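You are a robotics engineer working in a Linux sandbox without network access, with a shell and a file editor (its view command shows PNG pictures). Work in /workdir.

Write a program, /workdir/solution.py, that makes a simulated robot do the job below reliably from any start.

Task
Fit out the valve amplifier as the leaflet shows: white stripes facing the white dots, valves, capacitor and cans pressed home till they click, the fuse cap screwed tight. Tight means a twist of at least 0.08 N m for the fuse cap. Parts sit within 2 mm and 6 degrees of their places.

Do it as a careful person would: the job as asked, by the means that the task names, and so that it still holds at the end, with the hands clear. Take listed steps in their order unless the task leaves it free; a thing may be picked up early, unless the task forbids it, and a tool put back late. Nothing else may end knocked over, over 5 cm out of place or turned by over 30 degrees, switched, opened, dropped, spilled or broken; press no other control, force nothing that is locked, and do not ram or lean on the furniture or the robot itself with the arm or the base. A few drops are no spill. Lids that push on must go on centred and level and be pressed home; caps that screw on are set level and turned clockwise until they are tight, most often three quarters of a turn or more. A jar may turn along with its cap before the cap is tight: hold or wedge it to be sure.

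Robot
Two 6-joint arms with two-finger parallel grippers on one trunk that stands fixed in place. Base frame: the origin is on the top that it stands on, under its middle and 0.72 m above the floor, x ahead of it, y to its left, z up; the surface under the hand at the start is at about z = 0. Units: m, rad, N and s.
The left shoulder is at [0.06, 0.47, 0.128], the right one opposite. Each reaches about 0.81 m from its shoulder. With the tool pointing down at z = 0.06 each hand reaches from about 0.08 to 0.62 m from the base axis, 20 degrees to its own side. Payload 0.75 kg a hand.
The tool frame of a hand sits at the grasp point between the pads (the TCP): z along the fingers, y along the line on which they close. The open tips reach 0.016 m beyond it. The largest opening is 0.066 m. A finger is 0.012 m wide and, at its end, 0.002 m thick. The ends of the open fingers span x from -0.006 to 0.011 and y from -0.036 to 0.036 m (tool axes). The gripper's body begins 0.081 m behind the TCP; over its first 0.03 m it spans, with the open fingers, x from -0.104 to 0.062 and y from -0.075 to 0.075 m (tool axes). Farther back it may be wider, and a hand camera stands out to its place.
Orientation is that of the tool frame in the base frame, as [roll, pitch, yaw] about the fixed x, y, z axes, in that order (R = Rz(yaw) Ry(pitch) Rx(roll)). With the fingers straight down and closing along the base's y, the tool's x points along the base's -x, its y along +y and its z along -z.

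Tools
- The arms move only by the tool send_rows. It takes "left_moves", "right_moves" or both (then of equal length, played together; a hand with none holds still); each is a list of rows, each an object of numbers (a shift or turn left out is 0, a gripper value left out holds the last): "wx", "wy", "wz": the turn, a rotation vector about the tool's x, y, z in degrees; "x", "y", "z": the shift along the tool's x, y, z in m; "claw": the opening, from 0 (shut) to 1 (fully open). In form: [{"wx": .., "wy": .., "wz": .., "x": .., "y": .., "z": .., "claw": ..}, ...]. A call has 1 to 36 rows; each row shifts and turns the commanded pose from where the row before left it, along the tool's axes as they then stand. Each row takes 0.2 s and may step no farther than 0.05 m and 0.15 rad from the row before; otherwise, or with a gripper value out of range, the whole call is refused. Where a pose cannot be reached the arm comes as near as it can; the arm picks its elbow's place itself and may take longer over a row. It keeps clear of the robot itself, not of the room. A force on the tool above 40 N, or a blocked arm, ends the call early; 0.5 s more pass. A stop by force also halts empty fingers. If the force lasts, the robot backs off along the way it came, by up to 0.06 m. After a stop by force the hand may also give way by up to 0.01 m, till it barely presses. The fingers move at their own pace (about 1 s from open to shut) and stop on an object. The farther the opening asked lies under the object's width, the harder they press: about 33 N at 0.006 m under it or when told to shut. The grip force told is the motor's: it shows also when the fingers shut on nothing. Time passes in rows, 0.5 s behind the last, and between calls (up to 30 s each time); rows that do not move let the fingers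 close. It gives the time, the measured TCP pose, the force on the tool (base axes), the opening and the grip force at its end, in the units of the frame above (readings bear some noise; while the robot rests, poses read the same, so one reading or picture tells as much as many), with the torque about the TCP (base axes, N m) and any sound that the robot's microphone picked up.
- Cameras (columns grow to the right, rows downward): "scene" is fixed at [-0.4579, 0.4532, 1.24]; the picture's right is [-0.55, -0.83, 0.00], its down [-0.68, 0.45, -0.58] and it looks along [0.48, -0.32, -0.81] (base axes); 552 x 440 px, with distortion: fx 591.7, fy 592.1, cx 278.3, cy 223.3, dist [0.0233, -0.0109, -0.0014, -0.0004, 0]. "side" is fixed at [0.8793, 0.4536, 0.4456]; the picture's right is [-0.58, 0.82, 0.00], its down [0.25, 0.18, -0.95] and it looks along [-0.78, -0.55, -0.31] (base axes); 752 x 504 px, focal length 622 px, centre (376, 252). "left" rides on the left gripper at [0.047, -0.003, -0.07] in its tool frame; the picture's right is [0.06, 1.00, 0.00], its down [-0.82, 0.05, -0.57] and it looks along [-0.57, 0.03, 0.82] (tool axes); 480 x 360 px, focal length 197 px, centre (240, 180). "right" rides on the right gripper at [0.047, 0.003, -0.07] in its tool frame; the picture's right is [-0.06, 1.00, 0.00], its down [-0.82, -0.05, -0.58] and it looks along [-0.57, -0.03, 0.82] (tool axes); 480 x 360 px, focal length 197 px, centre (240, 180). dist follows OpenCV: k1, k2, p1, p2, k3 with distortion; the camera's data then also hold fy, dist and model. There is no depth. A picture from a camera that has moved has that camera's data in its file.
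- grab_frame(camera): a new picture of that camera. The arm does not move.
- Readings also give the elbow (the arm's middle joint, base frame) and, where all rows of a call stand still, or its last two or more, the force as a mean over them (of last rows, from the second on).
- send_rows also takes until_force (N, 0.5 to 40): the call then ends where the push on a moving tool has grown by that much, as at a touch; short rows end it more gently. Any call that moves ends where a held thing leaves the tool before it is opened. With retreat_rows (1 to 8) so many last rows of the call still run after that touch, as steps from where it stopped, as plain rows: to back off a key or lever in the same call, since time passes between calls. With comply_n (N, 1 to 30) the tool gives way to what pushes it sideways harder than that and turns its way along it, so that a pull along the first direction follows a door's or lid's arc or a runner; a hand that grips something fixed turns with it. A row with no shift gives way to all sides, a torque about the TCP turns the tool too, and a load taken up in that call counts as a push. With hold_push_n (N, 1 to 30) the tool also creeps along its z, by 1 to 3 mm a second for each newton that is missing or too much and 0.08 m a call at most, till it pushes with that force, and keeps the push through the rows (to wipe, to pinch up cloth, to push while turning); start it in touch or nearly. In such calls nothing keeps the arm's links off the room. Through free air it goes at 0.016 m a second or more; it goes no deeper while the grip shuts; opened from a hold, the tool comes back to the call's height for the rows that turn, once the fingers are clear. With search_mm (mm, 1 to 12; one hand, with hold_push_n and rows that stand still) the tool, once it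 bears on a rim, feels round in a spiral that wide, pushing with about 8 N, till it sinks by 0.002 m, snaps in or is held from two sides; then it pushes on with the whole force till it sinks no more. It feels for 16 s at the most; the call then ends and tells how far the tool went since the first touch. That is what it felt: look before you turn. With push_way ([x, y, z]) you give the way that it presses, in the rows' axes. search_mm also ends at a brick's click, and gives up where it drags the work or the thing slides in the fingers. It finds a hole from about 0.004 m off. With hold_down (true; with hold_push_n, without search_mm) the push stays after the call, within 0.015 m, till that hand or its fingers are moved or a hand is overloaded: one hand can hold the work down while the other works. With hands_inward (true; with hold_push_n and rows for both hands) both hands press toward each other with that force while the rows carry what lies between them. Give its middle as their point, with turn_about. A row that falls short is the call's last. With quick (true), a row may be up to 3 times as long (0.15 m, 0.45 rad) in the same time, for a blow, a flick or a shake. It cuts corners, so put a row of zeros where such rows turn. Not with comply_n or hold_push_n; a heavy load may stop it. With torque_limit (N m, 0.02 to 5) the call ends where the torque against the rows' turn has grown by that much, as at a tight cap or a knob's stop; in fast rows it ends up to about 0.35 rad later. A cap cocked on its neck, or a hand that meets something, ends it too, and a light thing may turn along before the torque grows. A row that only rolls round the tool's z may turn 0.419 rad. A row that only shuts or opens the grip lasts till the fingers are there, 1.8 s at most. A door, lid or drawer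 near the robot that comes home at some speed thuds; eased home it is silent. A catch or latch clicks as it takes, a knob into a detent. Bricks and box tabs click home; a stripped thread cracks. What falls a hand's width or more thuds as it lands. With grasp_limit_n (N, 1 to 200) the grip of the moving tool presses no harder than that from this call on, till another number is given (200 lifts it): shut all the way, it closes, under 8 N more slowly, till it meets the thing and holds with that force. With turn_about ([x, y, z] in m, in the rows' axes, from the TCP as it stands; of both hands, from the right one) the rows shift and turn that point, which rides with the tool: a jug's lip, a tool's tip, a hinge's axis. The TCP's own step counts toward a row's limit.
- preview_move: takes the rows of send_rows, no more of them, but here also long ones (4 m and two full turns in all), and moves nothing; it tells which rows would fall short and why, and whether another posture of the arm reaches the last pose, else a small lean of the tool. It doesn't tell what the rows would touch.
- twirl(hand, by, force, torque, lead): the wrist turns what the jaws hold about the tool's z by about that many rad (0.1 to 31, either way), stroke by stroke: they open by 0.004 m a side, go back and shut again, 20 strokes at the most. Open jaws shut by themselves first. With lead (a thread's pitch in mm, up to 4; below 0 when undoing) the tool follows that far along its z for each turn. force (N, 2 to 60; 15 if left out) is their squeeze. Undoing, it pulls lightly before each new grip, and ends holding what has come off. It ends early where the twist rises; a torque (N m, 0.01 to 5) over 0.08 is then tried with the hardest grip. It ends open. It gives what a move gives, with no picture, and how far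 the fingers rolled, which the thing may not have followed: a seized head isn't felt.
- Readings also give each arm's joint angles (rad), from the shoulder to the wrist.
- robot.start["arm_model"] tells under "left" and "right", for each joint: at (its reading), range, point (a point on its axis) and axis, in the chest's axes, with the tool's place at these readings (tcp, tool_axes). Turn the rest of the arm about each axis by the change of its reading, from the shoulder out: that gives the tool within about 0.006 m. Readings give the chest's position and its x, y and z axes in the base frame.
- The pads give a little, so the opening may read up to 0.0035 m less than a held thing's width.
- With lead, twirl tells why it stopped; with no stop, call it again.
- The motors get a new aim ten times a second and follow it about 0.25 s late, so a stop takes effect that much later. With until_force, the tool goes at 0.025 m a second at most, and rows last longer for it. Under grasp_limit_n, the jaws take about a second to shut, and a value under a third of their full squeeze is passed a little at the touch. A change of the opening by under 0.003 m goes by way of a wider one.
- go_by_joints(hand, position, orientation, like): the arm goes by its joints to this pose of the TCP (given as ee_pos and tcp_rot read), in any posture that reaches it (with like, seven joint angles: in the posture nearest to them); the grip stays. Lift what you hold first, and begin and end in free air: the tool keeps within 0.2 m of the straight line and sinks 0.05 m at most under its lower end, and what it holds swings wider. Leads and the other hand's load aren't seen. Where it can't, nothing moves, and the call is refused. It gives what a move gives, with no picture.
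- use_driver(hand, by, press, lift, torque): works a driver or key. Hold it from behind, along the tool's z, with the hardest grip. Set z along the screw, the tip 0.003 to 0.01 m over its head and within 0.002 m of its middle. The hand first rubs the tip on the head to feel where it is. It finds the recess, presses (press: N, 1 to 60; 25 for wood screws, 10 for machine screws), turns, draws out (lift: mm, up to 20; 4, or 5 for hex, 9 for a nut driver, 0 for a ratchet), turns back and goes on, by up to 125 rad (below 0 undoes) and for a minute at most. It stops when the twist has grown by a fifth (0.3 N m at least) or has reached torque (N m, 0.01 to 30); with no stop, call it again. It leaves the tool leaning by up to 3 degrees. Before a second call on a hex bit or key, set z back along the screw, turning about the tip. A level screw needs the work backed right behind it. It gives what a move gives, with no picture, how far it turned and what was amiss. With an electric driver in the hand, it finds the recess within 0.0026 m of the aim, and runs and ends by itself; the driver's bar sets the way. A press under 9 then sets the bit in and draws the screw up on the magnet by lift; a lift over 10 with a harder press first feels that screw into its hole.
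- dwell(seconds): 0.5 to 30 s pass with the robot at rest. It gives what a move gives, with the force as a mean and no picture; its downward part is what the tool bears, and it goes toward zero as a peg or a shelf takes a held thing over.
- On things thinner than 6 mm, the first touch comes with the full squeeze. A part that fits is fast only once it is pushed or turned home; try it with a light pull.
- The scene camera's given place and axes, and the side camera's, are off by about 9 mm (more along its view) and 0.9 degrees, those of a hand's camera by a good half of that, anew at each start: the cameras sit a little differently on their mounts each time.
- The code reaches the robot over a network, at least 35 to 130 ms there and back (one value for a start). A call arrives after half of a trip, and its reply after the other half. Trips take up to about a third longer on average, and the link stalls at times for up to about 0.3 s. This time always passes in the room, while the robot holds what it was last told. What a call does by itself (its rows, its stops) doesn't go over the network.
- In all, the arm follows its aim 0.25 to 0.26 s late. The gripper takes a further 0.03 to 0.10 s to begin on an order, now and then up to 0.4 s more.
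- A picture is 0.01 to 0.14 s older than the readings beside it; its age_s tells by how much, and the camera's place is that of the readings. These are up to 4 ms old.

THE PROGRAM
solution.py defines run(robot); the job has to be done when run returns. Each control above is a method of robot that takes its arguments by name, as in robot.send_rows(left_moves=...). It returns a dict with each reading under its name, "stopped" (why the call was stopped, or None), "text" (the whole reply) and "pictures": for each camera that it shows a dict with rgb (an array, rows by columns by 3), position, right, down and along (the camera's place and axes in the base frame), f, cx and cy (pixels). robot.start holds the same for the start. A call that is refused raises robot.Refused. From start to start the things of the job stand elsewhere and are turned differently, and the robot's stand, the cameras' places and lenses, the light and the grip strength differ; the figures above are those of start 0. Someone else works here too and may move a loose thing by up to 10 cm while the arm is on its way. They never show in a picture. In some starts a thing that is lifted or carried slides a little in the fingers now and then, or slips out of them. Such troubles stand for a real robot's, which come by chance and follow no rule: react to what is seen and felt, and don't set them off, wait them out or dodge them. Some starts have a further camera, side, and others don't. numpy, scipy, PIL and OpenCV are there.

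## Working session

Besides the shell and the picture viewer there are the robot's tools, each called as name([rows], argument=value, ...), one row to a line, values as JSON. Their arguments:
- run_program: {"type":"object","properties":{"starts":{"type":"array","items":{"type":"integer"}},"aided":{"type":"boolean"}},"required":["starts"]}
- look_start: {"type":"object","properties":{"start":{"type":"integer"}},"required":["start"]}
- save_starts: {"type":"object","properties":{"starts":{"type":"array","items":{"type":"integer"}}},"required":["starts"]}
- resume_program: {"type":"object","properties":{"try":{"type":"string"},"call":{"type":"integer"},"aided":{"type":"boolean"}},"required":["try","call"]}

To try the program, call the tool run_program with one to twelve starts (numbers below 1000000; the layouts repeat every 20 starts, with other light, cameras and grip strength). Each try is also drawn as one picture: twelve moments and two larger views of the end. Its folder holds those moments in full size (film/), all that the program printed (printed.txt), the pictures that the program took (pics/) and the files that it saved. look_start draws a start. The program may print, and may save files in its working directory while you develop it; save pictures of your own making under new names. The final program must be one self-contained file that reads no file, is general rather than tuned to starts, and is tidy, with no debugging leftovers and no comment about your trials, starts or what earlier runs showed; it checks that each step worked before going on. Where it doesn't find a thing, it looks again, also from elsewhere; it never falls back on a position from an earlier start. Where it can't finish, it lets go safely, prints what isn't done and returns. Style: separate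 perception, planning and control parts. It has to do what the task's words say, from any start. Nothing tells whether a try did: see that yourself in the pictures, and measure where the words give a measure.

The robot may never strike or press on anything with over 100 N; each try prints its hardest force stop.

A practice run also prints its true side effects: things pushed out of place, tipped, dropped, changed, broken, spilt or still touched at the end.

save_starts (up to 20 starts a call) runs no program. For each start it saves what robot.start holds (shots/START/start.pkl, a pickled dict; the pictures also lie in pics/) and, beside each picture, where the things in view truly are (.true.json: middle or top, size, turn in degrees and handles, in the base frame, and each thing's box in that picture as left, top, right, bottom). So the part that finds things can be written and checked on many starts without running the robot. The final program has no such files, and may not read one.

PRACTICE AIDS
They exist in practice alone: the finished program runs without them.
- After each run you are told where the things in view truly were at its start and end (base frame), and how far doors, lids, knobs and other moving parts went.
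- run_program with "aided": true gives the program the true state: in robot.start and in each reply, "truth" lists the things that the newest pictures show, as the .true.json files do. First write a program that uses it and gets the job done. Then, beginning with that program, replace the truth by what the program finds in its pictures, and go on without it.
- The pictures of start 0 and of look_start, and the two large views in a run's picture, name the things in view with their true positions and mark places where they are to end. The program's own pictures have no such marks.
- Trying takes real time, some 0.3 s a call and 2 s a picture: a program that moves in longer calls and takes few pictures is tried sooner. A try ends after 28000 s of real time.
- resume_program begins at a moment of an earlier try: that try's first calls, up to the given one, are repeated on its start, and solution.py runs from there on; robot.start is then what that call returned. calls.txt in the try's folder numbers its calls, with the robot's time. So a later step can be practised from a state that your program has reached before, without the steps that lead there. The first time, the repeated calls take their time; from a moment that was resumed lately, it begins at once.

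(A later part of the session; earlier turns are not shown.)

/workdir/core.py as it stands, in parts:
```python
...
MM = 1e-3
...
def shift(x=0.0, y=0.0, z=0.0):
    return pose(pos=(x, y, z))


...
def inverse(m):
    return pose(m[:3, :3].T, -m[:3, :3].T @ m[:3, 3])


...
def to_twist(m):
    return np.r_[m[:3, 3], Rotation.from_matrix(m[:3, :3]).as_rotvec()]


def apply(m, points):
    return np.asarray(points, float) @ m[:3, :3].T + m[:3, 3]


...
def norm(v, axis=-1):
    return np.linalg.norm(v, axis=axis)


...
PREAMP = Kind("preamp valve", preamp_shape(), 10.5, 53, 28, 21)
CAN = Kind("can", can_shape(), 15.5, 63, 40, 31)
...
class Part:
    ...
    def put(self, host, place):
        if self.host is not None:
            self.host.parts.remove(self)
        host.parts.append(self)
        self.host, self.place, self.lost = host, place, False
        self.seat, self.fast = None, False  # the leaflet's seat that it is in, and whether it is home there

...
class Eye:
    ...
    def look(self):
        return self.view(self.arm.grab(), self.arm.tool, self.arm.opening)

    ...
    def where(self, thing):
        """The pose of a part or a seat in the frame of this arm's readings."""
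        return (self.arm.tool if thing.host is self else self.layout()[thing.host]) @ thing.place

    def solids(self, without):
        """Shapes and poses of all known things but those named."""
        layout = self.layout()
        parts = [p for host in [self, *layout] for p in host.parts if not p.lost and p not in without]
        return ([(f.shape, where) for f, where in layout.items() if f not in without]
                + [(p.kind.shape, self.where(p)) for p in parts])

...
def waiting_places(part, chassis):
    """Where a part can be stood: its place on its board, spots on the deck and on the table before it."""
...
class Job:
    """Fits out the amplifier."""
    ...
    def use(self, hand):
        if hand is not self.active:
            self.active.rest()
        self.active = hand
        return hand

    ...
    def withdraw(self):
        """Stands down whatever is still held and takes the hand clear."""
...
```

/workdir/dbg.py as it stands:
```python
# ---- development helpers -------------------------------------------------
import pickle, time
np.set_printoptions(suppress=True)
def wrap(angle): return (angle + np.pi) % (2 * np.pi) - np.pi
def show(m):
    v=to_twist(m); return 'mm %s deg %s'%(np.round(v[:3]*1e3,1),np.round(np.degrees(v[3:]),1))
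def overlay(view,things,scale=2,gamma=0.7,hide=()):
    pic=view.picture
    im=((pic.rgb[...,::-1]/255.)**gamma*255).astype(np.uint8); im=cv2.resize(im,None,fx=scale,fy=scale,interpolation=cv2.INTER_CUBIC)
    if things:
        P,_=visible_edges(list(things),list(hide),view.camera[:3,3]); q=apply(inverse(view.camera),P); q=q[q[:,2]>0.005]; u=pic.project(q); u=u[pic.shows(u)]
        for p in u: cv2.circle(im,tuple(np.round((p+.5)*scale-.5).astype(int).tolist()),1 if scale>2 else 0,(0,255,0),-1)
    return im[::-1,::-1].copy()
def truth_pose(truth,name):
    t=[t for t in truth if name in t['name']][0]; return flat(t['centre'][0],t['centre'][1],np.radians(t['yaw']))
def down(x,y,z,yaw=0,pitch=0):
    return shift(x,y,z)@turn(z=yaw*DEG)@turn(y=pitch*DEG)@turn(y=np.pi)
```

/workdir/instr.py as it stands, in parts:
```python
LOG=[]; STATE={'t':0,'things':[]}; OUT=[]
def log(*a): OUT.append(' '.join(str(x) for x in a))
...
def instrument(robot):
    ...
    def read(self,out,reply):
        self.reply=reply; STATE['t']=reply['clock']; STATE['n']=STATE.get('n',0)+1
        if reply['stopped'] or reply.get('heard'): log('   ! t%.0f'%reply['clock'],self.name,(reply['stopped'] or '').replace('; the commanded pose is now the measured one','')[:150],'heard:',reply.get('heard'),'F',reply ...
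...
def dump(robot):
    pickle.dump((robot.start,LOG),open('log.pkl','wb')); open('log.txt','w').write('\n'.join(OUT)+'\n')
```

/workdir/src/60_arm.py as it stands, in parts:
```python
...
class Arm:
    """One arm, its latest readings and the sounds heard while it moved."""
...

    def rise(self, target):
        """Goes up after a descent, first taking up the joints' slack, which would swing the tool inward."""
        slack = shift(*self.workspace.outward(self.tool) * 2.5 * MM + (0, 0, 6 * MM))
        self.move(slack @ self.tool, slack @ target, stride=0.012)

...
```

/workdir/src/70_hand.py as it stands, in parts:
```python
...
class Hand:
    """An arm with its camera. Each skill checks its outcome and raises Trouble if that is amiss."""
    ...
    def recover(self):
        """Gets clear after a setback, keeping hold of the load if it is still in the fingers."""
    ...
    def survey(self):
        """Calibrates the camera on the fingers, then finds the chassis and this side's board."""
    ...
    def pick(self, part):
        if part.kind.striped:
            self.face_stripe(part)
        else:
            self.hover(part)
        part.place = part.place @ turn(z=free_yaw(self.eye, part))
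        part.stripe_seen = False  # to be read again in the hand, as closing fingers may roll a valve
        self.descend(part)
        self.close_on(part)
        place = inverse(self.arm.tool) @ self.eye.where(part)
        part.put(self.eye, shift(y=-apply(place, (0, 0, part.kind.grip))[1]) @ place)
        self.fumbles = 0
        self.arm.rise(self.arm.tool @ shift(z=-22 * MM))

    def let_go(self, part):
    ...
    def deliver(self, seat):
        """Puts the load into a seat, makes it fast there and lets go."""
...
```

run_program(starts=[904664,451728,614321])

```text
start 904664: the program ran to its end; ended at 585 s after 374 calls; force stops 0; side effects: none; picture: runs/026_start904664/film.png
truly, at the start (base frame, m): amplifier chassis middle [0.241, -0.053, 0.058], turned -101.0 degrees; ceramic fuse middle [0.246, 0.207, 0.025], turned -95.0 degrees; rectifier valve middle [0.388, 0.274, 0.059], turned -55.0 degrees; output valve middle [0.381, 0.194, 0.056], turned -150.0 degrees; output valve middle [0.321, 0.28, 0.056], turned -70.0 degrees; smoothing capacitor middle [0.313, 0.201, 0.038], turned -95.0 degrees; fuse cap middle [0.253, 0.286, 0.022], turned -95.0 degrees; preamp valve middle [0.252, -0.284, 0.037], turned -91.0 degrees; preamp valve middle [0.318, -0.285, 0.037], turned -91.0 degrees; preamp valve middle [0.384, -0.286, 0.037], turned -91.0 degrees; screening can middle [0.251, -0.352, 0.041], turned -91.0 degrees; screening can middle [0.317, -0.353, 0.041], turned -91.0 degrees; screening can middle [0.383, -0.354, 0.041], turned -91.0 degrees; large valve board middle [0.317, 0.24, 0.012], turned -95.0 degrees; small valve board middle [0.318, -0.319, 0.009], turned -91.0 degrees; amplifier leaflet middle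 [0.569, -0.421, 0.133], turned -95.0 degrees
truly, at the end (base frame, m): amplifier chassis middle [0.241, -0.053, 0.058], turned -101.0 degrees; ceramic fuse middle [0.243, 0.211, 0.025], turned -98.0 degrees; rectifier valve middle [0.388, 0.275, 0.059], turned -57.0 degrees; output valve middle [0.378, 0.195, 0.056], turned -97.0 degrees; output valve middle [0.321, 0.283, 0.056], turned -97.0 degrees; smoothing capacitor middle [0.311, 0.203, 0.038], turned -97.0 degrees; fuse cap middle [0.253, 0.291, 0.022], turned -96.0 degrees; preamp valve middle [0.251, -0.286, 0.037], turned -91.0 degrees; preamp valve middle [0.318, -0.285, 0.037], turned -91.0 degrees; preamp valve middle [0.383, -0.287, 0.037], turned -90.0 degrees; screening can middle [0.251, -0.354, 0.041], turned -90.0 degrees; screening can middle [0.317, -0.354, 0.041], turned -90.0 degrees; screening can middle [0.383, -0.354, 0.041], turned -90.0 degrees; small valve board middle [0.317, -0.32, 0.009], turned -90.0 degrees; large valve board middle [0.315, 0.243, 0.012], turned -97.0 degrees; amplifier leaflet middle [0.569, -0.421, 0.133], turned -95.0 degrees

start 451728: the program ran to its end; ended at 563 s after 360 calls; force stops 0; side effects: none; picture: runs/026_start451728/film.png
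truly, at the start (base frame, m): amplifier chassis middle [0.193, 0.007, 0.058], turned -100.0 degrees; ceramic fuse middle [0.188, 0.256, 0.025], turned -95.0 degrees; rectifier valve middle [0.33, 0.325, 0.059], turned -55.0 degrees; output valve middle [0.323, 0.245, 0.056], turned -150.0 degrees; output valve middle [0.262, 0.33, 0.056], turned -70.0 degrees; smoothing capacitor middle [0.256, 0.251, 0.038], turned -95.0 degrees; fuse cap middle [0.194, 0.336, 0.022], turned -95.0 degrees; preamp valve middle [0.194, -0.236, 0.037], turned -90.0 degrees; preamp valve middle [0.26, -0.236, 0.037], turned -90.0 degrees; preamp valve middle [0.326, -0.236, 0.037], turned -90.0 degrees; screening can middle [0.194, -0.304, 0.041], turned -90.0 degrees; screening can middle [0.26, -0.304, 0.041], turned -90.0 degrees; screening can middle [0.326, -0.304, 0.041], turned -90.0 degrees; large valve board middle [0.259, 0.29, 0.012], turned -95.0 degrees; small valve board middle [0.26, -0.27, 0.009], turned -90.0 degrees
truly, at the end (base frame, m): amplifier chassis middle [0.193, 0.007, 0.058], turned -100.0 degrees; ceramic fuse middle [0.186, 0.257, 0.025], turned -96.0 degrees; rectifier valve middle [0.329, 0.326, 0.059], turned -55.0 degrees; output valve middle [0.323, 0.245, 0.056], turned -95.0 degrees; output valve middle [0.262, 0.33, 0.056], turned -95.0 degrees; smoothing capacitor middle [0.255, 0.251, 0.038], turned -95.0 degrees; fuse cap middle [0.194, 0.336, 0.022], turned -95.0 degrees; preamp valve middle [0.189, -0.242, 0.037], turned -88.0 degrees; preamp valve middle [0.255, -0.24, 0.037], turned -88.0 degrees; preamp valve middle [0.321, -0.238, 0.037], turned -88.0 degrees; screening can middle [0.191, -0.311, 0.041], turned -89.0 degrees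; screening can middle [0.258, -0.309, 0.041], turned -88.0 degrees; screening can middle [0.323, -0.307, 0.041], turned -88.0 degrees; large valve board middle [0.258, 0.291, 0.012], turned -95.0 degrees; small valve board middle [0.257, -0.275, 0.009], turned -88.0 degrees; amplifier leaflet middle [0.483, -0.453, 0.133], turned -89.0 degrees

start 614321: the program ran to its end; ended at 533 s after 343 calls; force stops 0; side effects: none; picture: runs/026_start614321/film.png
truly, at the start (base frame, m): amplifier chassis middle [0.193, 0.006, 0.058], turned -81.0 degrees; ceramic fuse middle [0.186, 0.253, 0.025], turned -93.0 degrees; rectifier valve middle [0.325, 0.326, 0.059], turned -53.0 degrees; output valve middle [0.321, 0.246, 0.056], turned -148.0 degrees; output valve middle [0.258, 0.33, 0.056], turned -68.0 degrees; smoothing capacitor middle [0.254, 0.25, 0.038], turned -93.0 degrees; fuse cap middle [0.19, 0.333, 0.022], turned -93.0 degrees; preamp valve middle [0.196, -0.24, 0.037], turned -93.0 degrees; preamp valve middle [0.262, -0.244, 0.037], turned -93.0 degrees; preamp valve middle [0.328, -0.247, 0.037], turned -93.0 degrees; screening can middle [0.192, -0.308, 0.041], turned -93.0 degrees; screening can middle [0.258, -0.312, 0.041], turned -93.0 degrees; screening can middle [0.324, -0.315, 0.041], turned -93.0 degrees; small valve board middle [0.26, -0.278, 0.009], turned -93.0 degrees; large valve board middle [0.256, 0.29, 0.012], turned -93.0 degrees; amplifier leaflet middle [0.499, -0.418, 0.133], turned -85.0 degrees
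truly, at the end (base frame, m): amplifier chassis middle [0.193, 0.006, 0.058], turned -81.0 degrees; ceramic fuse middle [0.184, 0.255, 0.025], turned -93.0 degrees; rectifier valve middle [0.325, 0.327, 0.059], turned -53.0 degrees; output valve middle [0.321, 0.246, 0.056], turned -93.0 degrees; output valve middle [0.257, 0.331, 0.056], turned -94.0 degrees; smoothing capacitor middle [0.253, 0.251, 0.038], turned -93.0 degrees; fuse cap middle [0.189, 0.335, 0.022], turned -93.0 degrees; preamp valve middle [0.194, -0.242, 0.037], turned -92.0 degrees; preamp valve middle [0.258, -0.246, 0.037], turned -93.0 degrees; preamp valve middle [0.325, -0.25, 0.037], turned -93.0 degrees; screening can middle [0.19, -0.311, 0.041], turned -93.0 degrees; screening can middle [0.256, -0.314, 0.041], turned -93.0 degrees; screening can middle [0.322, -0.317, 0.041], turned -93.0 degrees; large valve board middle [0.255, 0.291, 0.012], turned -93.0 degrees; small valve board middle [0.257, -0.28, 0.009], turned -93.0 degrees; amplifier leaflet middle [0.499, -0.418, 0.133], turned -85.0 degrees
```

```bash
cd /workdir; for r in runs/026*; do echo $r; grep -E "lifted|TROUBLE" $r/log.txt | sed 's/ *lifted mm//; s/deg.*//' | paste - - ; done; python3 sm.py $(ls runs | grep ^026) | cut -c1-150 | head -30
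```

```text
runs/026_start451728
 [ 3.5 -1.  21.5] 	 [ 3.  -1.2 90.3] 
 [ 2.7 -2.4 18.4] 	 [ 2.7 -3.4 89. ] 
 [ 1.4 -1.6 19.2] 	 [ 0.1 -2.3 88.2] 
 [ 3.2 -2.2 21.1] 	 [ 2.5 -2.  90.4] 
 [ 1.3 -2.2 19.5] 	 [ 0.2 -2.8 88.3] 
 [ 1.6 -1.  17.5] 	 [ 2.2 -0.3 87.8] 
 [-1.5 -3.3 19.5] 	 [-1.2 -2.1 88.9] 
 [-2.1 -3.8 22.1] 	 [ 0.1 -3.3 91.6] 
 [-1.2 -1.6 22.1] 	 [ 0.1 -1.  91.6] 
 [-1.1 -1.2 19.4] 	 [-1.8 -1.3 90.3] 
 [ 1.6  0.2 23.7] 	 [ 2.   0.2 93.2] 
 [ 1.7  0.6 27.8] 	 [ 2.3 -0.2 97.1] 
runs/026_start614321
 [ 2.  -0.7 20.8] 	 [ 2.4 -1.8 90.7] 
 [ 1.9 -1.1 19.5] 	 [ 1.5 -0.7 88.5] 
 [ 2.3 -1.5 18.4] 	 [ 3.1 -3.9 88.4] 
 [-1.5  0.6 24.9] 	 [-1.   1.5 93.5] 
 [ 2.  -2.2 19.6] 	 [ 2.4 -3.4 89.2] 
 [ 2.  -0.3 19.2] 	 [ 2.3 -0.5 88.6] 
 [-2.4 -1.7 18. ] 	 [-2.7 -2.  87.2] 
 [-1.8 -2.7 21.7] 	 [-2.8 -2.6 90.6] 
 [-1.4 -1.2 22.5] 	 [-3.2 -2.3 90.7] 
 [-1.9 -1.9 18.1] 	 [-3.4 -3.  88.5] 
 [-1.1 -1.2 22.6] 	 [-0.4  0.1 90.9] 
 [-0.9 -2.  22.8] 	 [-1.8 -2.2 92.8] 
runs/026_start904664
 [ 2.  -1.8 21.9] 	 [ 3.8 -2.5 91.8] 
 [ 1.7 -1.2 20.4] 	 [ 1.4 -0.7 89.4] 
 [ 0.1  1.  25.3] 	 [ 0.3  0.8 95.3] 
 [ 3.1 -0.7 21.9] 	 [ 4.9 -0.3 92.1] 
 [ 0.7 -1.8 21. ] 	 [ 1.5 -1.1 88.5] 
 [-0.5  1.9 24.8] 	 [ 0.1  0.8 96. ] 
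 [-0.1 -1.5 22.2] 	 [ 0.4 -1.3 90.2] 
 [-1.3 -1.5 26.3] 	 [-0.9 -0.8 94.5] 
 [-1.8 -0.9 19. ] 	 [-2.1 -0.5 89.6] 
 [ 1.9  1.4 23.8] 	 [ 1.6  2.5 93.9] 
 [ 0.5  2.6 25.8] 	 [ 0.3  0.7 96.6] 
 [-4.4 -2.7 17.5] 	 [-3.3 -0.8 89.1] 
##### 026_start451728
== t409 left carry waiting fuse
      fuse held 0.71/23 mm [-0.2  3.4 -0.5] deg [ 5.4  0.1 -0. ]
== t492 left carry waiting output valve
      stripe 8.3 (0.62)
##### 026_start614321
== t388 left carry waiting fuse
      fuse held 0.70/23 mm [-0.3  2.  -3.3] deg [ 0.5  0.2 -0. ]
== t504 left carry waiting fuse
      fuse held 0.69/22 mm [-0.2  2.3 -3.4] deg [ 0.3  0.1 -0. ]
== t505 left insert waiting fuse
      fuse held 0.86/10 mm [-0.  -1.2 -2.4] deg [-4.4  0.   0. ]
##### 026_start904664
== t332 left carry waiting output valve
      stripe -5.3 (0.57)
```

```bash
cd /workdir; python3 - <<'E'
def sub(p,a,b):
    s=open(p).read(); assert a in s,(p,a); open(p,'w').write(s.replace(a,b))
sub('src/60_arm.py','''    def rise(self, target):
''','''    def draw(self, start, height):
        """Lifts straight up from a pose, in short steps till the joints' slack is taken up."""
        for _ in range(8):
            risen = to_twist(inverse(start) @ self.tool)
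            if -risen[2] > 4 * MM and norm(risen[:2]) < 1 * MM or -risen[2] > 12 * MM:
                break
            self.move(start @ shift(z=risen[2] - 3 * MM))
        self.move(start @ shift(z=-height), stride=0.015)

    def rise(self, target):
''')
sub('src/70_hand.py','''        place = inverse(self.arm.tool) @ self.eye.where(part)
        part.put(self.eye, shift(y=-apply(place, (0, 0, part.kind.grip))[1]) @ place)
        self.fumbles = 0
        self.arm.rise(self.arm.tool @ shift(z=-22 * MM))
''','''        origin = self.eye.where(part)
        place = inverse(self.arm.tool) @ origin
        part.put(self.eye, shift(y=-apply(place, (0, 0, part.kind.grip))[1]) @ place)
        self.fumbles = 0
        self.arm.draw(origin @ inverse(part.place), 50 * MM)
''')
E
cat > st5.py <<'E'
def run(robot):
    instrument(robot)
    try:
        job=Job(robot)
        for h in job.hands: job.use(h).survey()
        right,left=job.hands
        P=job.parts; r=[p for p in P if p.kind is PREAMP]; c=[p for p in P if p.kind is CAN]
        order=[(right,p,d) for p,d in zip(r+c,(6,13,19,6,12,18))]
        order+=[(left,P[0],8),(left,P[0],20),(left,P[1],10),(left,P[2],22),(left,P[3],7),(left,P[3],18),(left,P[4],0),(left,P[4],4),(left,P[5],7)]
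        dr=Arm.draw
        def draw(s,start,height):
            mv=s.move
            def move(*a,**k):
                mv(*a,**k); log('      draw',np.round(to_twist(inverse(start)@s.tool)[:3]*1e3,1))
            s.move=move
            try: dr(s,start,height)
            finally: del s.move
        Arm.draw=draw
        Hand.feel=lambda s,p,slack=0: log('   opening %.1f'%(s.arm.opening*1e3))
        for hand,p,d in order:
            job.use(hand); g=p.kind.grip
            try:
                p.kind.grip=g+d*MM
                hand.pick(p)
                def shot():
                    v=hand.eye.look(); LOG[-1].update(slide=d,place=p.place.copy(),skind=p.kind.name,solids=[w for s,w in hand.eye.solids([p])][:0])
                shot(); hand.arm.move(shift(z=0.04)@hand.arm.tool); shot()
                hand.deliver(waiting_places(p,job.chassis)[0])
            except Trouble as t:
                print(p.kind.name,t); hand.recover()
                if hand.load: job.withdraw()
            p.kind.grip=g
        job.withdraw()
    finally:
        robot.grab_frame(camera='scene'); dump(robot)
E
./build.sh instr.py st5.py
```

```text
(no output)
```

run_program(starts=[904664,451728,9001], aided=true)

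```text
start 904664: the program ran to its end; ended at 765 s after 546 calls; force stops 0; side effects: none; picture: runs/027_start904664/film.png
truly, at the start (base frame, m): amplifier chassis middle [0.241, -0.053, 0.058], turned -101.0 degrees; ceramic fuse middle [0.246, 0.207, 0.025], turned -95.0 degrees; rectifier valve middle [0.388, 0.274, 0.059], turned -55.0 degrees; output valve middle [0.381, 0.194, 0.056], turned -150.0 degrees; output valve middle [0.321, 0.28, 0.056], turned -70.0 degrees; smoothing capacitor middle [0.313, 0.201, 0.038], turned -95.0 degrees; fuse cap middle [0.253, 0.286, 0.022], turned -95.0 degrees; preamp valve middle [0.252, -0.284, 0.037], turned -91.0 degrees; preamp valve middle [0.318, -0.285, 0.037], turned -91.0 degrees; preamp valve middle [0.384, -0.286, 0.037], turned -91.0 degrees; screening can middle [0.251, -0.352, 0.041], turned -91.0 degrees; screening can middle [0.317, -0.353, 0.041], turned -91.0 degrees; screening can middle [0.383, -0.354, 0.041], turned -91.0 degrees; large valve board middle [0.317, 0.24, 0.012], turned -95.0 degrees; small valve board middle [0.318, -0.319, 0.009], turned -91.0 degrees; amplifier leaflet middle [0.569, -0.421, 0.133], turned -95.0 degrees
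truly, at the end (base frame, m): amplifier chassis middle [0.241, -0.053, 0.058], turned -101.0 degrees; ceramic fuse middle [0.244, 0.208, 0.025], turned -75.0 degrees; rectifier valve middle [0.388, 0.274, 0.059], turned -96.0 degrees; output valve middle [0.381, 0.196, 0.056], turned -96.0 degrees; output valve middle [0.32, 0.281, 0.056], turned -96.0 degrees; smoothing capacitor middle [0.312, 0.201, 0.038], turned -95.0 degrees; fuse cap middle [0.253, 0.287, 0.022], turned -95.0 degrees; preamp valve middle [0.253, -0.285, 0.037], turned -90.0 degrees; preamp valve middle [0.318, -0.286, 0.037], turned -91.0 degrees; preamp valve middle [0.383, -0.286, 0.037], turned -90.0 degrees; screening can middle [0.251, -0.354, 0.041], turned -90.0 degrees; screening can middle [0.318, -0.354, 0.041], turned -91.0 degrees; screening can middle [0.386, -0.354, 0.041], turned -90.0 degrees; small valve board middle [0.318, -0.32, 0.009], turned -90.0 degrees; large valve board middle [0.317, 0.241, 0.012], turned -95.0 degrees; amplifier leaflet middle [0.569, -0.421, 0.133], turned -95.0 degrees

start 451728: the program ran to its end; ended at 669 s after 481 calls; force stops 0; side effects: none; picture: runs/027_start451728/film.png
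truly, at the start (base frame, m): amplifier chassis middle [0.193, 0.007, 0.058], turned -100.0 degrees; ceramic fuse middle [0.188, 0.256, 0.025], turned -95.0 degrees; rectifier valve middle [0.33, 0.325, 0.059], turned -55.0 degrees; output valve middle [0.323, 0.245, 0.056], turned -150.0 degrees; output valve middle [0.262, 0.33, 0.056], turned -70.0 degrees; smoothing capacitor middle [0.256, 0.251, 0.038], turned -95.0 degrees; fuse cap middle [0.194, 0.336, 0.022], turned -95.0 degrees; preamp valve middle [0.194, -0.236, 0.037], turned -90.0 degrees; preamp valve middle [0.26, -0.236, 0.037], turned -90.0 degrees; preamp valve middle [0.326, -0.236, 0.037], turned -90.0 degrees; screening can middle [0.194, -0.304, 0.041], turned -90.0 degrees; screening can middle [0.26, -0.304, 0.041], turned -90.0 degrees; screening can middle [0.326, -0.304, 0.041], turned -90.0 degrees; large valve board middle [0.259, 0.29, 0.012], turned -95.0 degrees; small valve board middle [0.26, -0.27, 0.009], turned -90.0 degrees
truly, at the end (base frame, m): amplifier chassis middle [0.193, 0.007, 0.058], turned -100.0 degrees; ceramic fuse middle [0.185, 0.257, 0.025], turned -92.0 degrees; rectifier valve middle [0.328, 0.326, 0.059], turned -95.0 degrees; output valve middle [0.321, 0.246, 0.056], turned -95.0 degrees; output valve middle [0.261, 0.331, 0.056], turned -95.0 degrees; smoothing capacitor middle [0.254, 0.252, 0.038], turned -95.0 degrees; fuse cap middle [0.213, 0.277, 0.022], turned -97.0 degrees; preamp valve middle [0.192, -0.239, 0.037], turned -71.0 degrees; preamp valve middle [0.259, -0.238, 0.037], turned -90.0 degrees; preamp valve middle [0.324, -0.237, 0.037], turned -89.0 degrees; screening can middle [0.193, -0.308, 0.041], turned -90.0 degrees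; screening can middle [0.258, -0.305, 0.041], turned -90.0 degrees; screening can middle [0.324, -0.307, 0.041], turned -89.0 degrees; large valve board middle [0.257, 0.292, 0.012], turned -95.0 degrees; small valve board middle [0.259, -0.273, 0.009], turned -89.0 degrees; amplifier leaflet middle [0.483, -0.453, 0.133], turned -89.0 degrees
fuse cap the fuse cap isn't where it was

start 9001: the program ran to its end; ended at 682 s after 507 calls; force stops 0; side effects: none; picture: runs/027_start9001/film.png
truly, at the start (base frame, m): amplifier chassis middle [0.193, 0.006, 0.058], turned -81.0 degrees; ceramic fuse middle [0.186, 0.253, 0.025], turned -93.0 degrees; rectifier valve middle [0.325, 0.326, 0.059], turned -53.0 degrees; output valve middle [0.321, 0.246, 0.056], turned -148.0 degrees; output valve middle [0.258, 0.33, 0.056], turned -68.0 degrees; smoothing capacitor middle [0.254, 0.25, 0.038], turned -93.0 degrees; fuse cap middle [0.19, 0.333, 0.022], turned -93.0 degrees; preamp valve middle [0.196, -0.24, 0.037], turned -93.0 degrees; preamp valve middle [0.262, -0.244, 0.037], turned -93.0 degrees; preamp valve middle [0.328, -0.247, 0.037], turned -93.0 degrees; screening can middle [0.192, -0.308, 0.041], turned -93.0 degrees; screening can middle [0.258, -0.312, 0.041], turned -93.0 degrees; screening can middle [0.324, -0.315, 0.041], turned -93.0 degrees; large valve board middle [0.256, 0.29, 0.012], turned -93.0 degrees; small valve board middle [0.26, -0.278, 0.009], turned -93.0 degrees; amplifier leaflet middle [0.499, -0.418, 0.133], turned -85.0 degrees
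truly, at the end (base frame, m): amplifier chassis middle [0.193, 0.006, 0.058], turned -81.0 degrees; ceramic fuse middle [0.184, 0.255, 0.025], turned -93.0 degrees; rectifier valve middle [0.324, 0.328, 0.059], turned -94.0 degrees; output valve middle [0.32, 0.249, 0.056], turned -93.0 degrees; output valve middle [0.257, 0.331, 0.056], turned -93.0 degrees; smoothing capacitor middle [0.253, 0.252, 0.038], turned -93.0 degrees; fuse cap middle [0.187, 0.335, 0.022], turned -92.0 degrees; preamp valve middle [0.193, -0.244, 0.037], turned -93.0 degrees; preamp valve middle [0.259, -0.247, 0.037], turned -92.0 degrees; preamp valve middle [0.325, -0.249, 0.037], turned -92.0 degrees; screening can middle [0.19, -0.311, 0.041], turned -93.0 degrees; screening can middle [0.256, -0.315, 0.041], turned -93.0 degrees; screening can middle [0.323, -0.317, 0.041], turned -93.0 degrees; small valve board middle [0.258, -0.28, 0.009], turned -93.0 degrees; large valve board middle [0.254, 0.292, 0.012], turned -93.0 degrees; amplifier leaflet middle [0.499, -0.418, 0.133], turned -85.0 degrees
```

```bash
cd /workdir; for r in runs/027_start451728 runs/027_start9001; do echo $r; grep -E "draw|== .* pick" $r/log.txt | sed 's/ *draw //; s/== t[0-9]* /\n/' | tr -d '\n' | sed 's/\(left\|right\) pick/\n/g' | tr -s ' ' | cut -c1-200; done
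```

```text
runs/027_start451728

 preamp valve[ 0.3 -1.7 -0.1][ 0.3 -2.1 -1.2][ 0. -1. -3.1][-0.1 -0.5 -6.7][ -0.2 1.2 -50.6]
 preamp valve[ 0.7 -1.6 -0. ][ 1.2 -1.8 -1.7][ 0.5 -1. -2.7][ 0.1 0.1 -4.7][ 0.5 0.4 -48.2]
 preamp valve[0.3 0.2 0. ][ 1.8 -0.8 -0.1][ 1.1 -0.6 -1.9][ 0.4 -0.4 -2.8][ 0.3 -0.3 -4.3][ -0.5 -1.4 -50.2]
 can[ 0.5 -1.6 0.1][ 0.7 -1.8 -1.2][ 0.1 0. -3.9][-0.5 0.3 -7.1][ -0.2 0.7 -49.1]
 can[ 1.3 -0.7 -0.1][ 2.1 -1.5 -1.1][ 1.3 -0.9 -3.8][-0.2 0.6 -5.7][ -0.3 0.8 -49.8]
 can[ 2. -0.9 -0. ][ 1.3 -0.3 -1. ][ 0.8 -0.8 -1.1][-1.2 0.8 -3.8][ 0.4 -0.7 -6.2][ 0.6 -0.2 -49.8]
 rectifier[ 0. -0.6 -0. ][ 0.7 0.6 -0.1][ 0.4 1.4 -1.9][ 0.2 1.1 -3.4][-0.1 0.3 -7.2][ -0.5 0.2 -48.9]
 rectifier[ 0.3 0.1 -0.1][ 2. 0.3 -0.1][ 1.3 0.3 -2.1][ 0.2 -0.3 -3.4][-0.2 0. -5.9][ 0.8 0.6 -50.3]
 output valve[ 0.4 -0.8 0. ][ 1.6 -0.9 -0.5][ 1. -0.6 -2.2][ 0.5 0.2 -3. ][ 0.3 0.1 -5.5][ 0.3 0.7 -50. ]
 output valve[ 0.2 1.6 -0.1][ 0.5 0.5 -3.1][ 0.6 0.1 -3.7][ 0.6 0.1 -6.4][ -0.5 0.1 -49.4]
 capacitor[ 0. 0. -0.3][ 0.4 0.7 -1.4][-0.4 0.4 -3.3][-0.9 0.3 -5.3][ -0.1 0.7 -50.1]
 capacitor[1.3 1.3 0. ][ 0.8 1. -1. ][-0. 0.7 -2.3][-0.5 0.2 -5.2][ -0.3 -0.1 -49.4]
 fuse[0.4 0.7 0. ][ 1.3 1.6 -1.4][ 1.1 0.2 -3.6][ 0.9 0. -5.8][ -0.9 -1.4 -48.8]
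 fuse[ 0. 1.1 -0.1][ 0.7 1.7 -0.9][ 1.1 1.1 -2.7][ 0.3 -0. -6. ][ 0.3 -0.5 -49.5]
 fuse cap
runs/027_start9001

 preamp valve[ 0.5 -2.2 -0.2][ 1.1 -1.7 -1.7][ 0.6 -0.4 -4.1][ -0.3 -0.1 -49.7]
 preamp valve[ 0.6 -0.2 0.1][ 1.2 -1.2 -1.1][ 0.9 -0.9 -2.7][ 1.2 -1.3 -5.1][-0.4 -0.5 -7.6][ 0.1 2.3 -49.5]
 preamp valve[ 0.4 0.4 -0.1][ 0.8 -1.1 -1.9][ 0.6 -0.8 -5.2][ -0.1 -0.6 -50.9]
 can[ 0.6 -1.1 -0.1][ 0.8 -1.6 -1.3][-0.3 -0.2 -4.4][ 0.1 0.5 -50.2]
 can[ 1.3 -0.8 -0.1][ 2. -0.9 -0.1][ 0. 0.4 -3.1][-0.6 0.3 -5.6][ 1.2 -1.5 -50.1]
 can[0.8 0.4 0.1][ 0.8 -0.7 -1.2][ 0.5 -2.2 -2.7][-0.4 -0.6 -4.9][ 0.9 0.7 -49.5]
 rectifier[0.4 1.1 0. ][ 0.3 0.9 -1.5][-0.2 0.8 -3.1][ 0.5 0.3 -3.4][ 0.5 -0.1 -5.9][ 0.4 0.1 -50. ]
 rectifier[ 0.8 0.7 -0.1][ 1.1 0.8 -1.9][-0.3 0.4 -3.2][-0.4 -0.2 -4.6][ 2.2 -0. -49.2]
 output valve[0.4 0.2 0. ][ 1.4 -0.1 -0.8][ 1.3 0. -1.7][ 0.2 0.5 -3.5][ 0.8 0.4 -5.8][ -0.3 -0.7 -49.4]
 output valve[ 0.2 0. -0. ][ 1.2 1.3 -0.8][ 1.4 1.3 -2.4][ 0.1 0.5 -5.9][ -1.4 -0.7 -50.3]
 capacitor[0.7 0.6 0. ][ 1.7 1.6 -1. ][ 0.5 1.1 -1.6][-0.3 -0.1 -5.4][ 0.4 -1. -49. ]
 capacitor[ 1. 1.1 -0.1][ 1.1 1.4 -0.2][ 0.3 -0.5 -1.6][ 0.3 -0. -5.1][ -0.3 -0. -48.9]
 fuse[ 0.4 1.8 -0.4][ 0.9 0.9 -1.9][ 0.8 0.5 -2.8][ 0.6 0.2 -5.4][ 0.5 0.6 -50.5]
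 fuse[ 0.4 0.8 -0.4][ 0.7 0.9 -1.6][ 0.2 0.5 -3.5][ 0.1 0.4 -6.5][ -1.4 1.6 -49.5]
 fuse cap[ 1.8 2.2 -0.2][ 0.1 1.2 -2. ][-0.8 -0.4 -5.3][ -0.2 1.2 -48.2]
```

```bash
cd /workdir && ls && ls src && wc -l src/*.py && diff -r src src_v3; cat build.sh
```

```text
a1.py
a2.py
a3.pkl
a3.py
acc.py
b0.py
b1.pkl
b1.py
b2.py
b3.py
build.sh
cal.py
cal2.py
chk.py
core.py
d1.py
dbg.py
dcore.py
dr.py
edg.py
ev.py
ev2.py
exp2.py
exp3.py
exp4.py
exp5.py
exp6.py
exp7.py
exp_tail.py
f1.py
f2.py
f3.py
fd.py
fu.py
geo.py
h1.py
inj1.py
inj2.py
instr.py
kin.py
lv.py
mont.py
mp.py
ov.py
ov2.py
pics
plot.py
r1.py
r2.py
runs
s1.py
shots
sm.py
solution.py
sp.py
sp0.pkl
sp1.pkl
sp2.py
sp3.py
sp4.py
src
src_v1
src_v2
src_v3
st1.py
st2.py
st3.py
st4.py
st5.py
start0
stripes.pkl
t1.py
t2.py
tail.py
v
v1.py
10_geometry.py
20_shapes.py
25_models.py
30_picture.py
40_scene.py
50_plan.py
60_arm.py
70_hand.py
80_job.py
90_run.py
   73 src/10_geometry.py
   96 src/20_shapes.py
  111 src/25_models.py
  167 src/30_picture.py
  297 src/40_scene.py
  113 src/50_plan.py
  135 src/60_arm.py
  274 src/70_hand.py
  120 src/80_job.py
    6 src/90_run.py
 1392 total
diff -r src/60_arm.py src_v3/60_arm.py
95,103d94
<     def draw(self, start, height):
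<         """Lifts straight up from a pose, in short steps till the joints' slack is taken up."""
<         for _ in range(8):
<             risen = to_twist(inverse(start) @ self.tool)
<             if -risen[2] > 4 * MM and norm(risen[:2]) < 1 * MM or -risen[2] > 12 * MM:
<                 break
<             self.move(start @ shift(z=risen[2] - 3 * MM))
<         self.move(start @ shift(z=-height), stride=0.015)
< 
diff -r src/70_hand.py src_v3/70_hand.py
163,164c163
<         origin = self.eye.where(part)
<         place = inverse(self.arm.tool) @ origin
---
>         place = inverse(self.arm.tool) @ self.eye.where(part)
167c166
<         self.arm.draw(origin @ inverse(part.place), 50 * MM)
---
>         self.arm.rise(self.arm.tool @ shift(z=-22 * MM))
#!/bin/bash
cd /workdir; cat src/*.py > core.py; cat core.py dbg.py > dcore.py; cat dcore.py "$@" > solution.py
```

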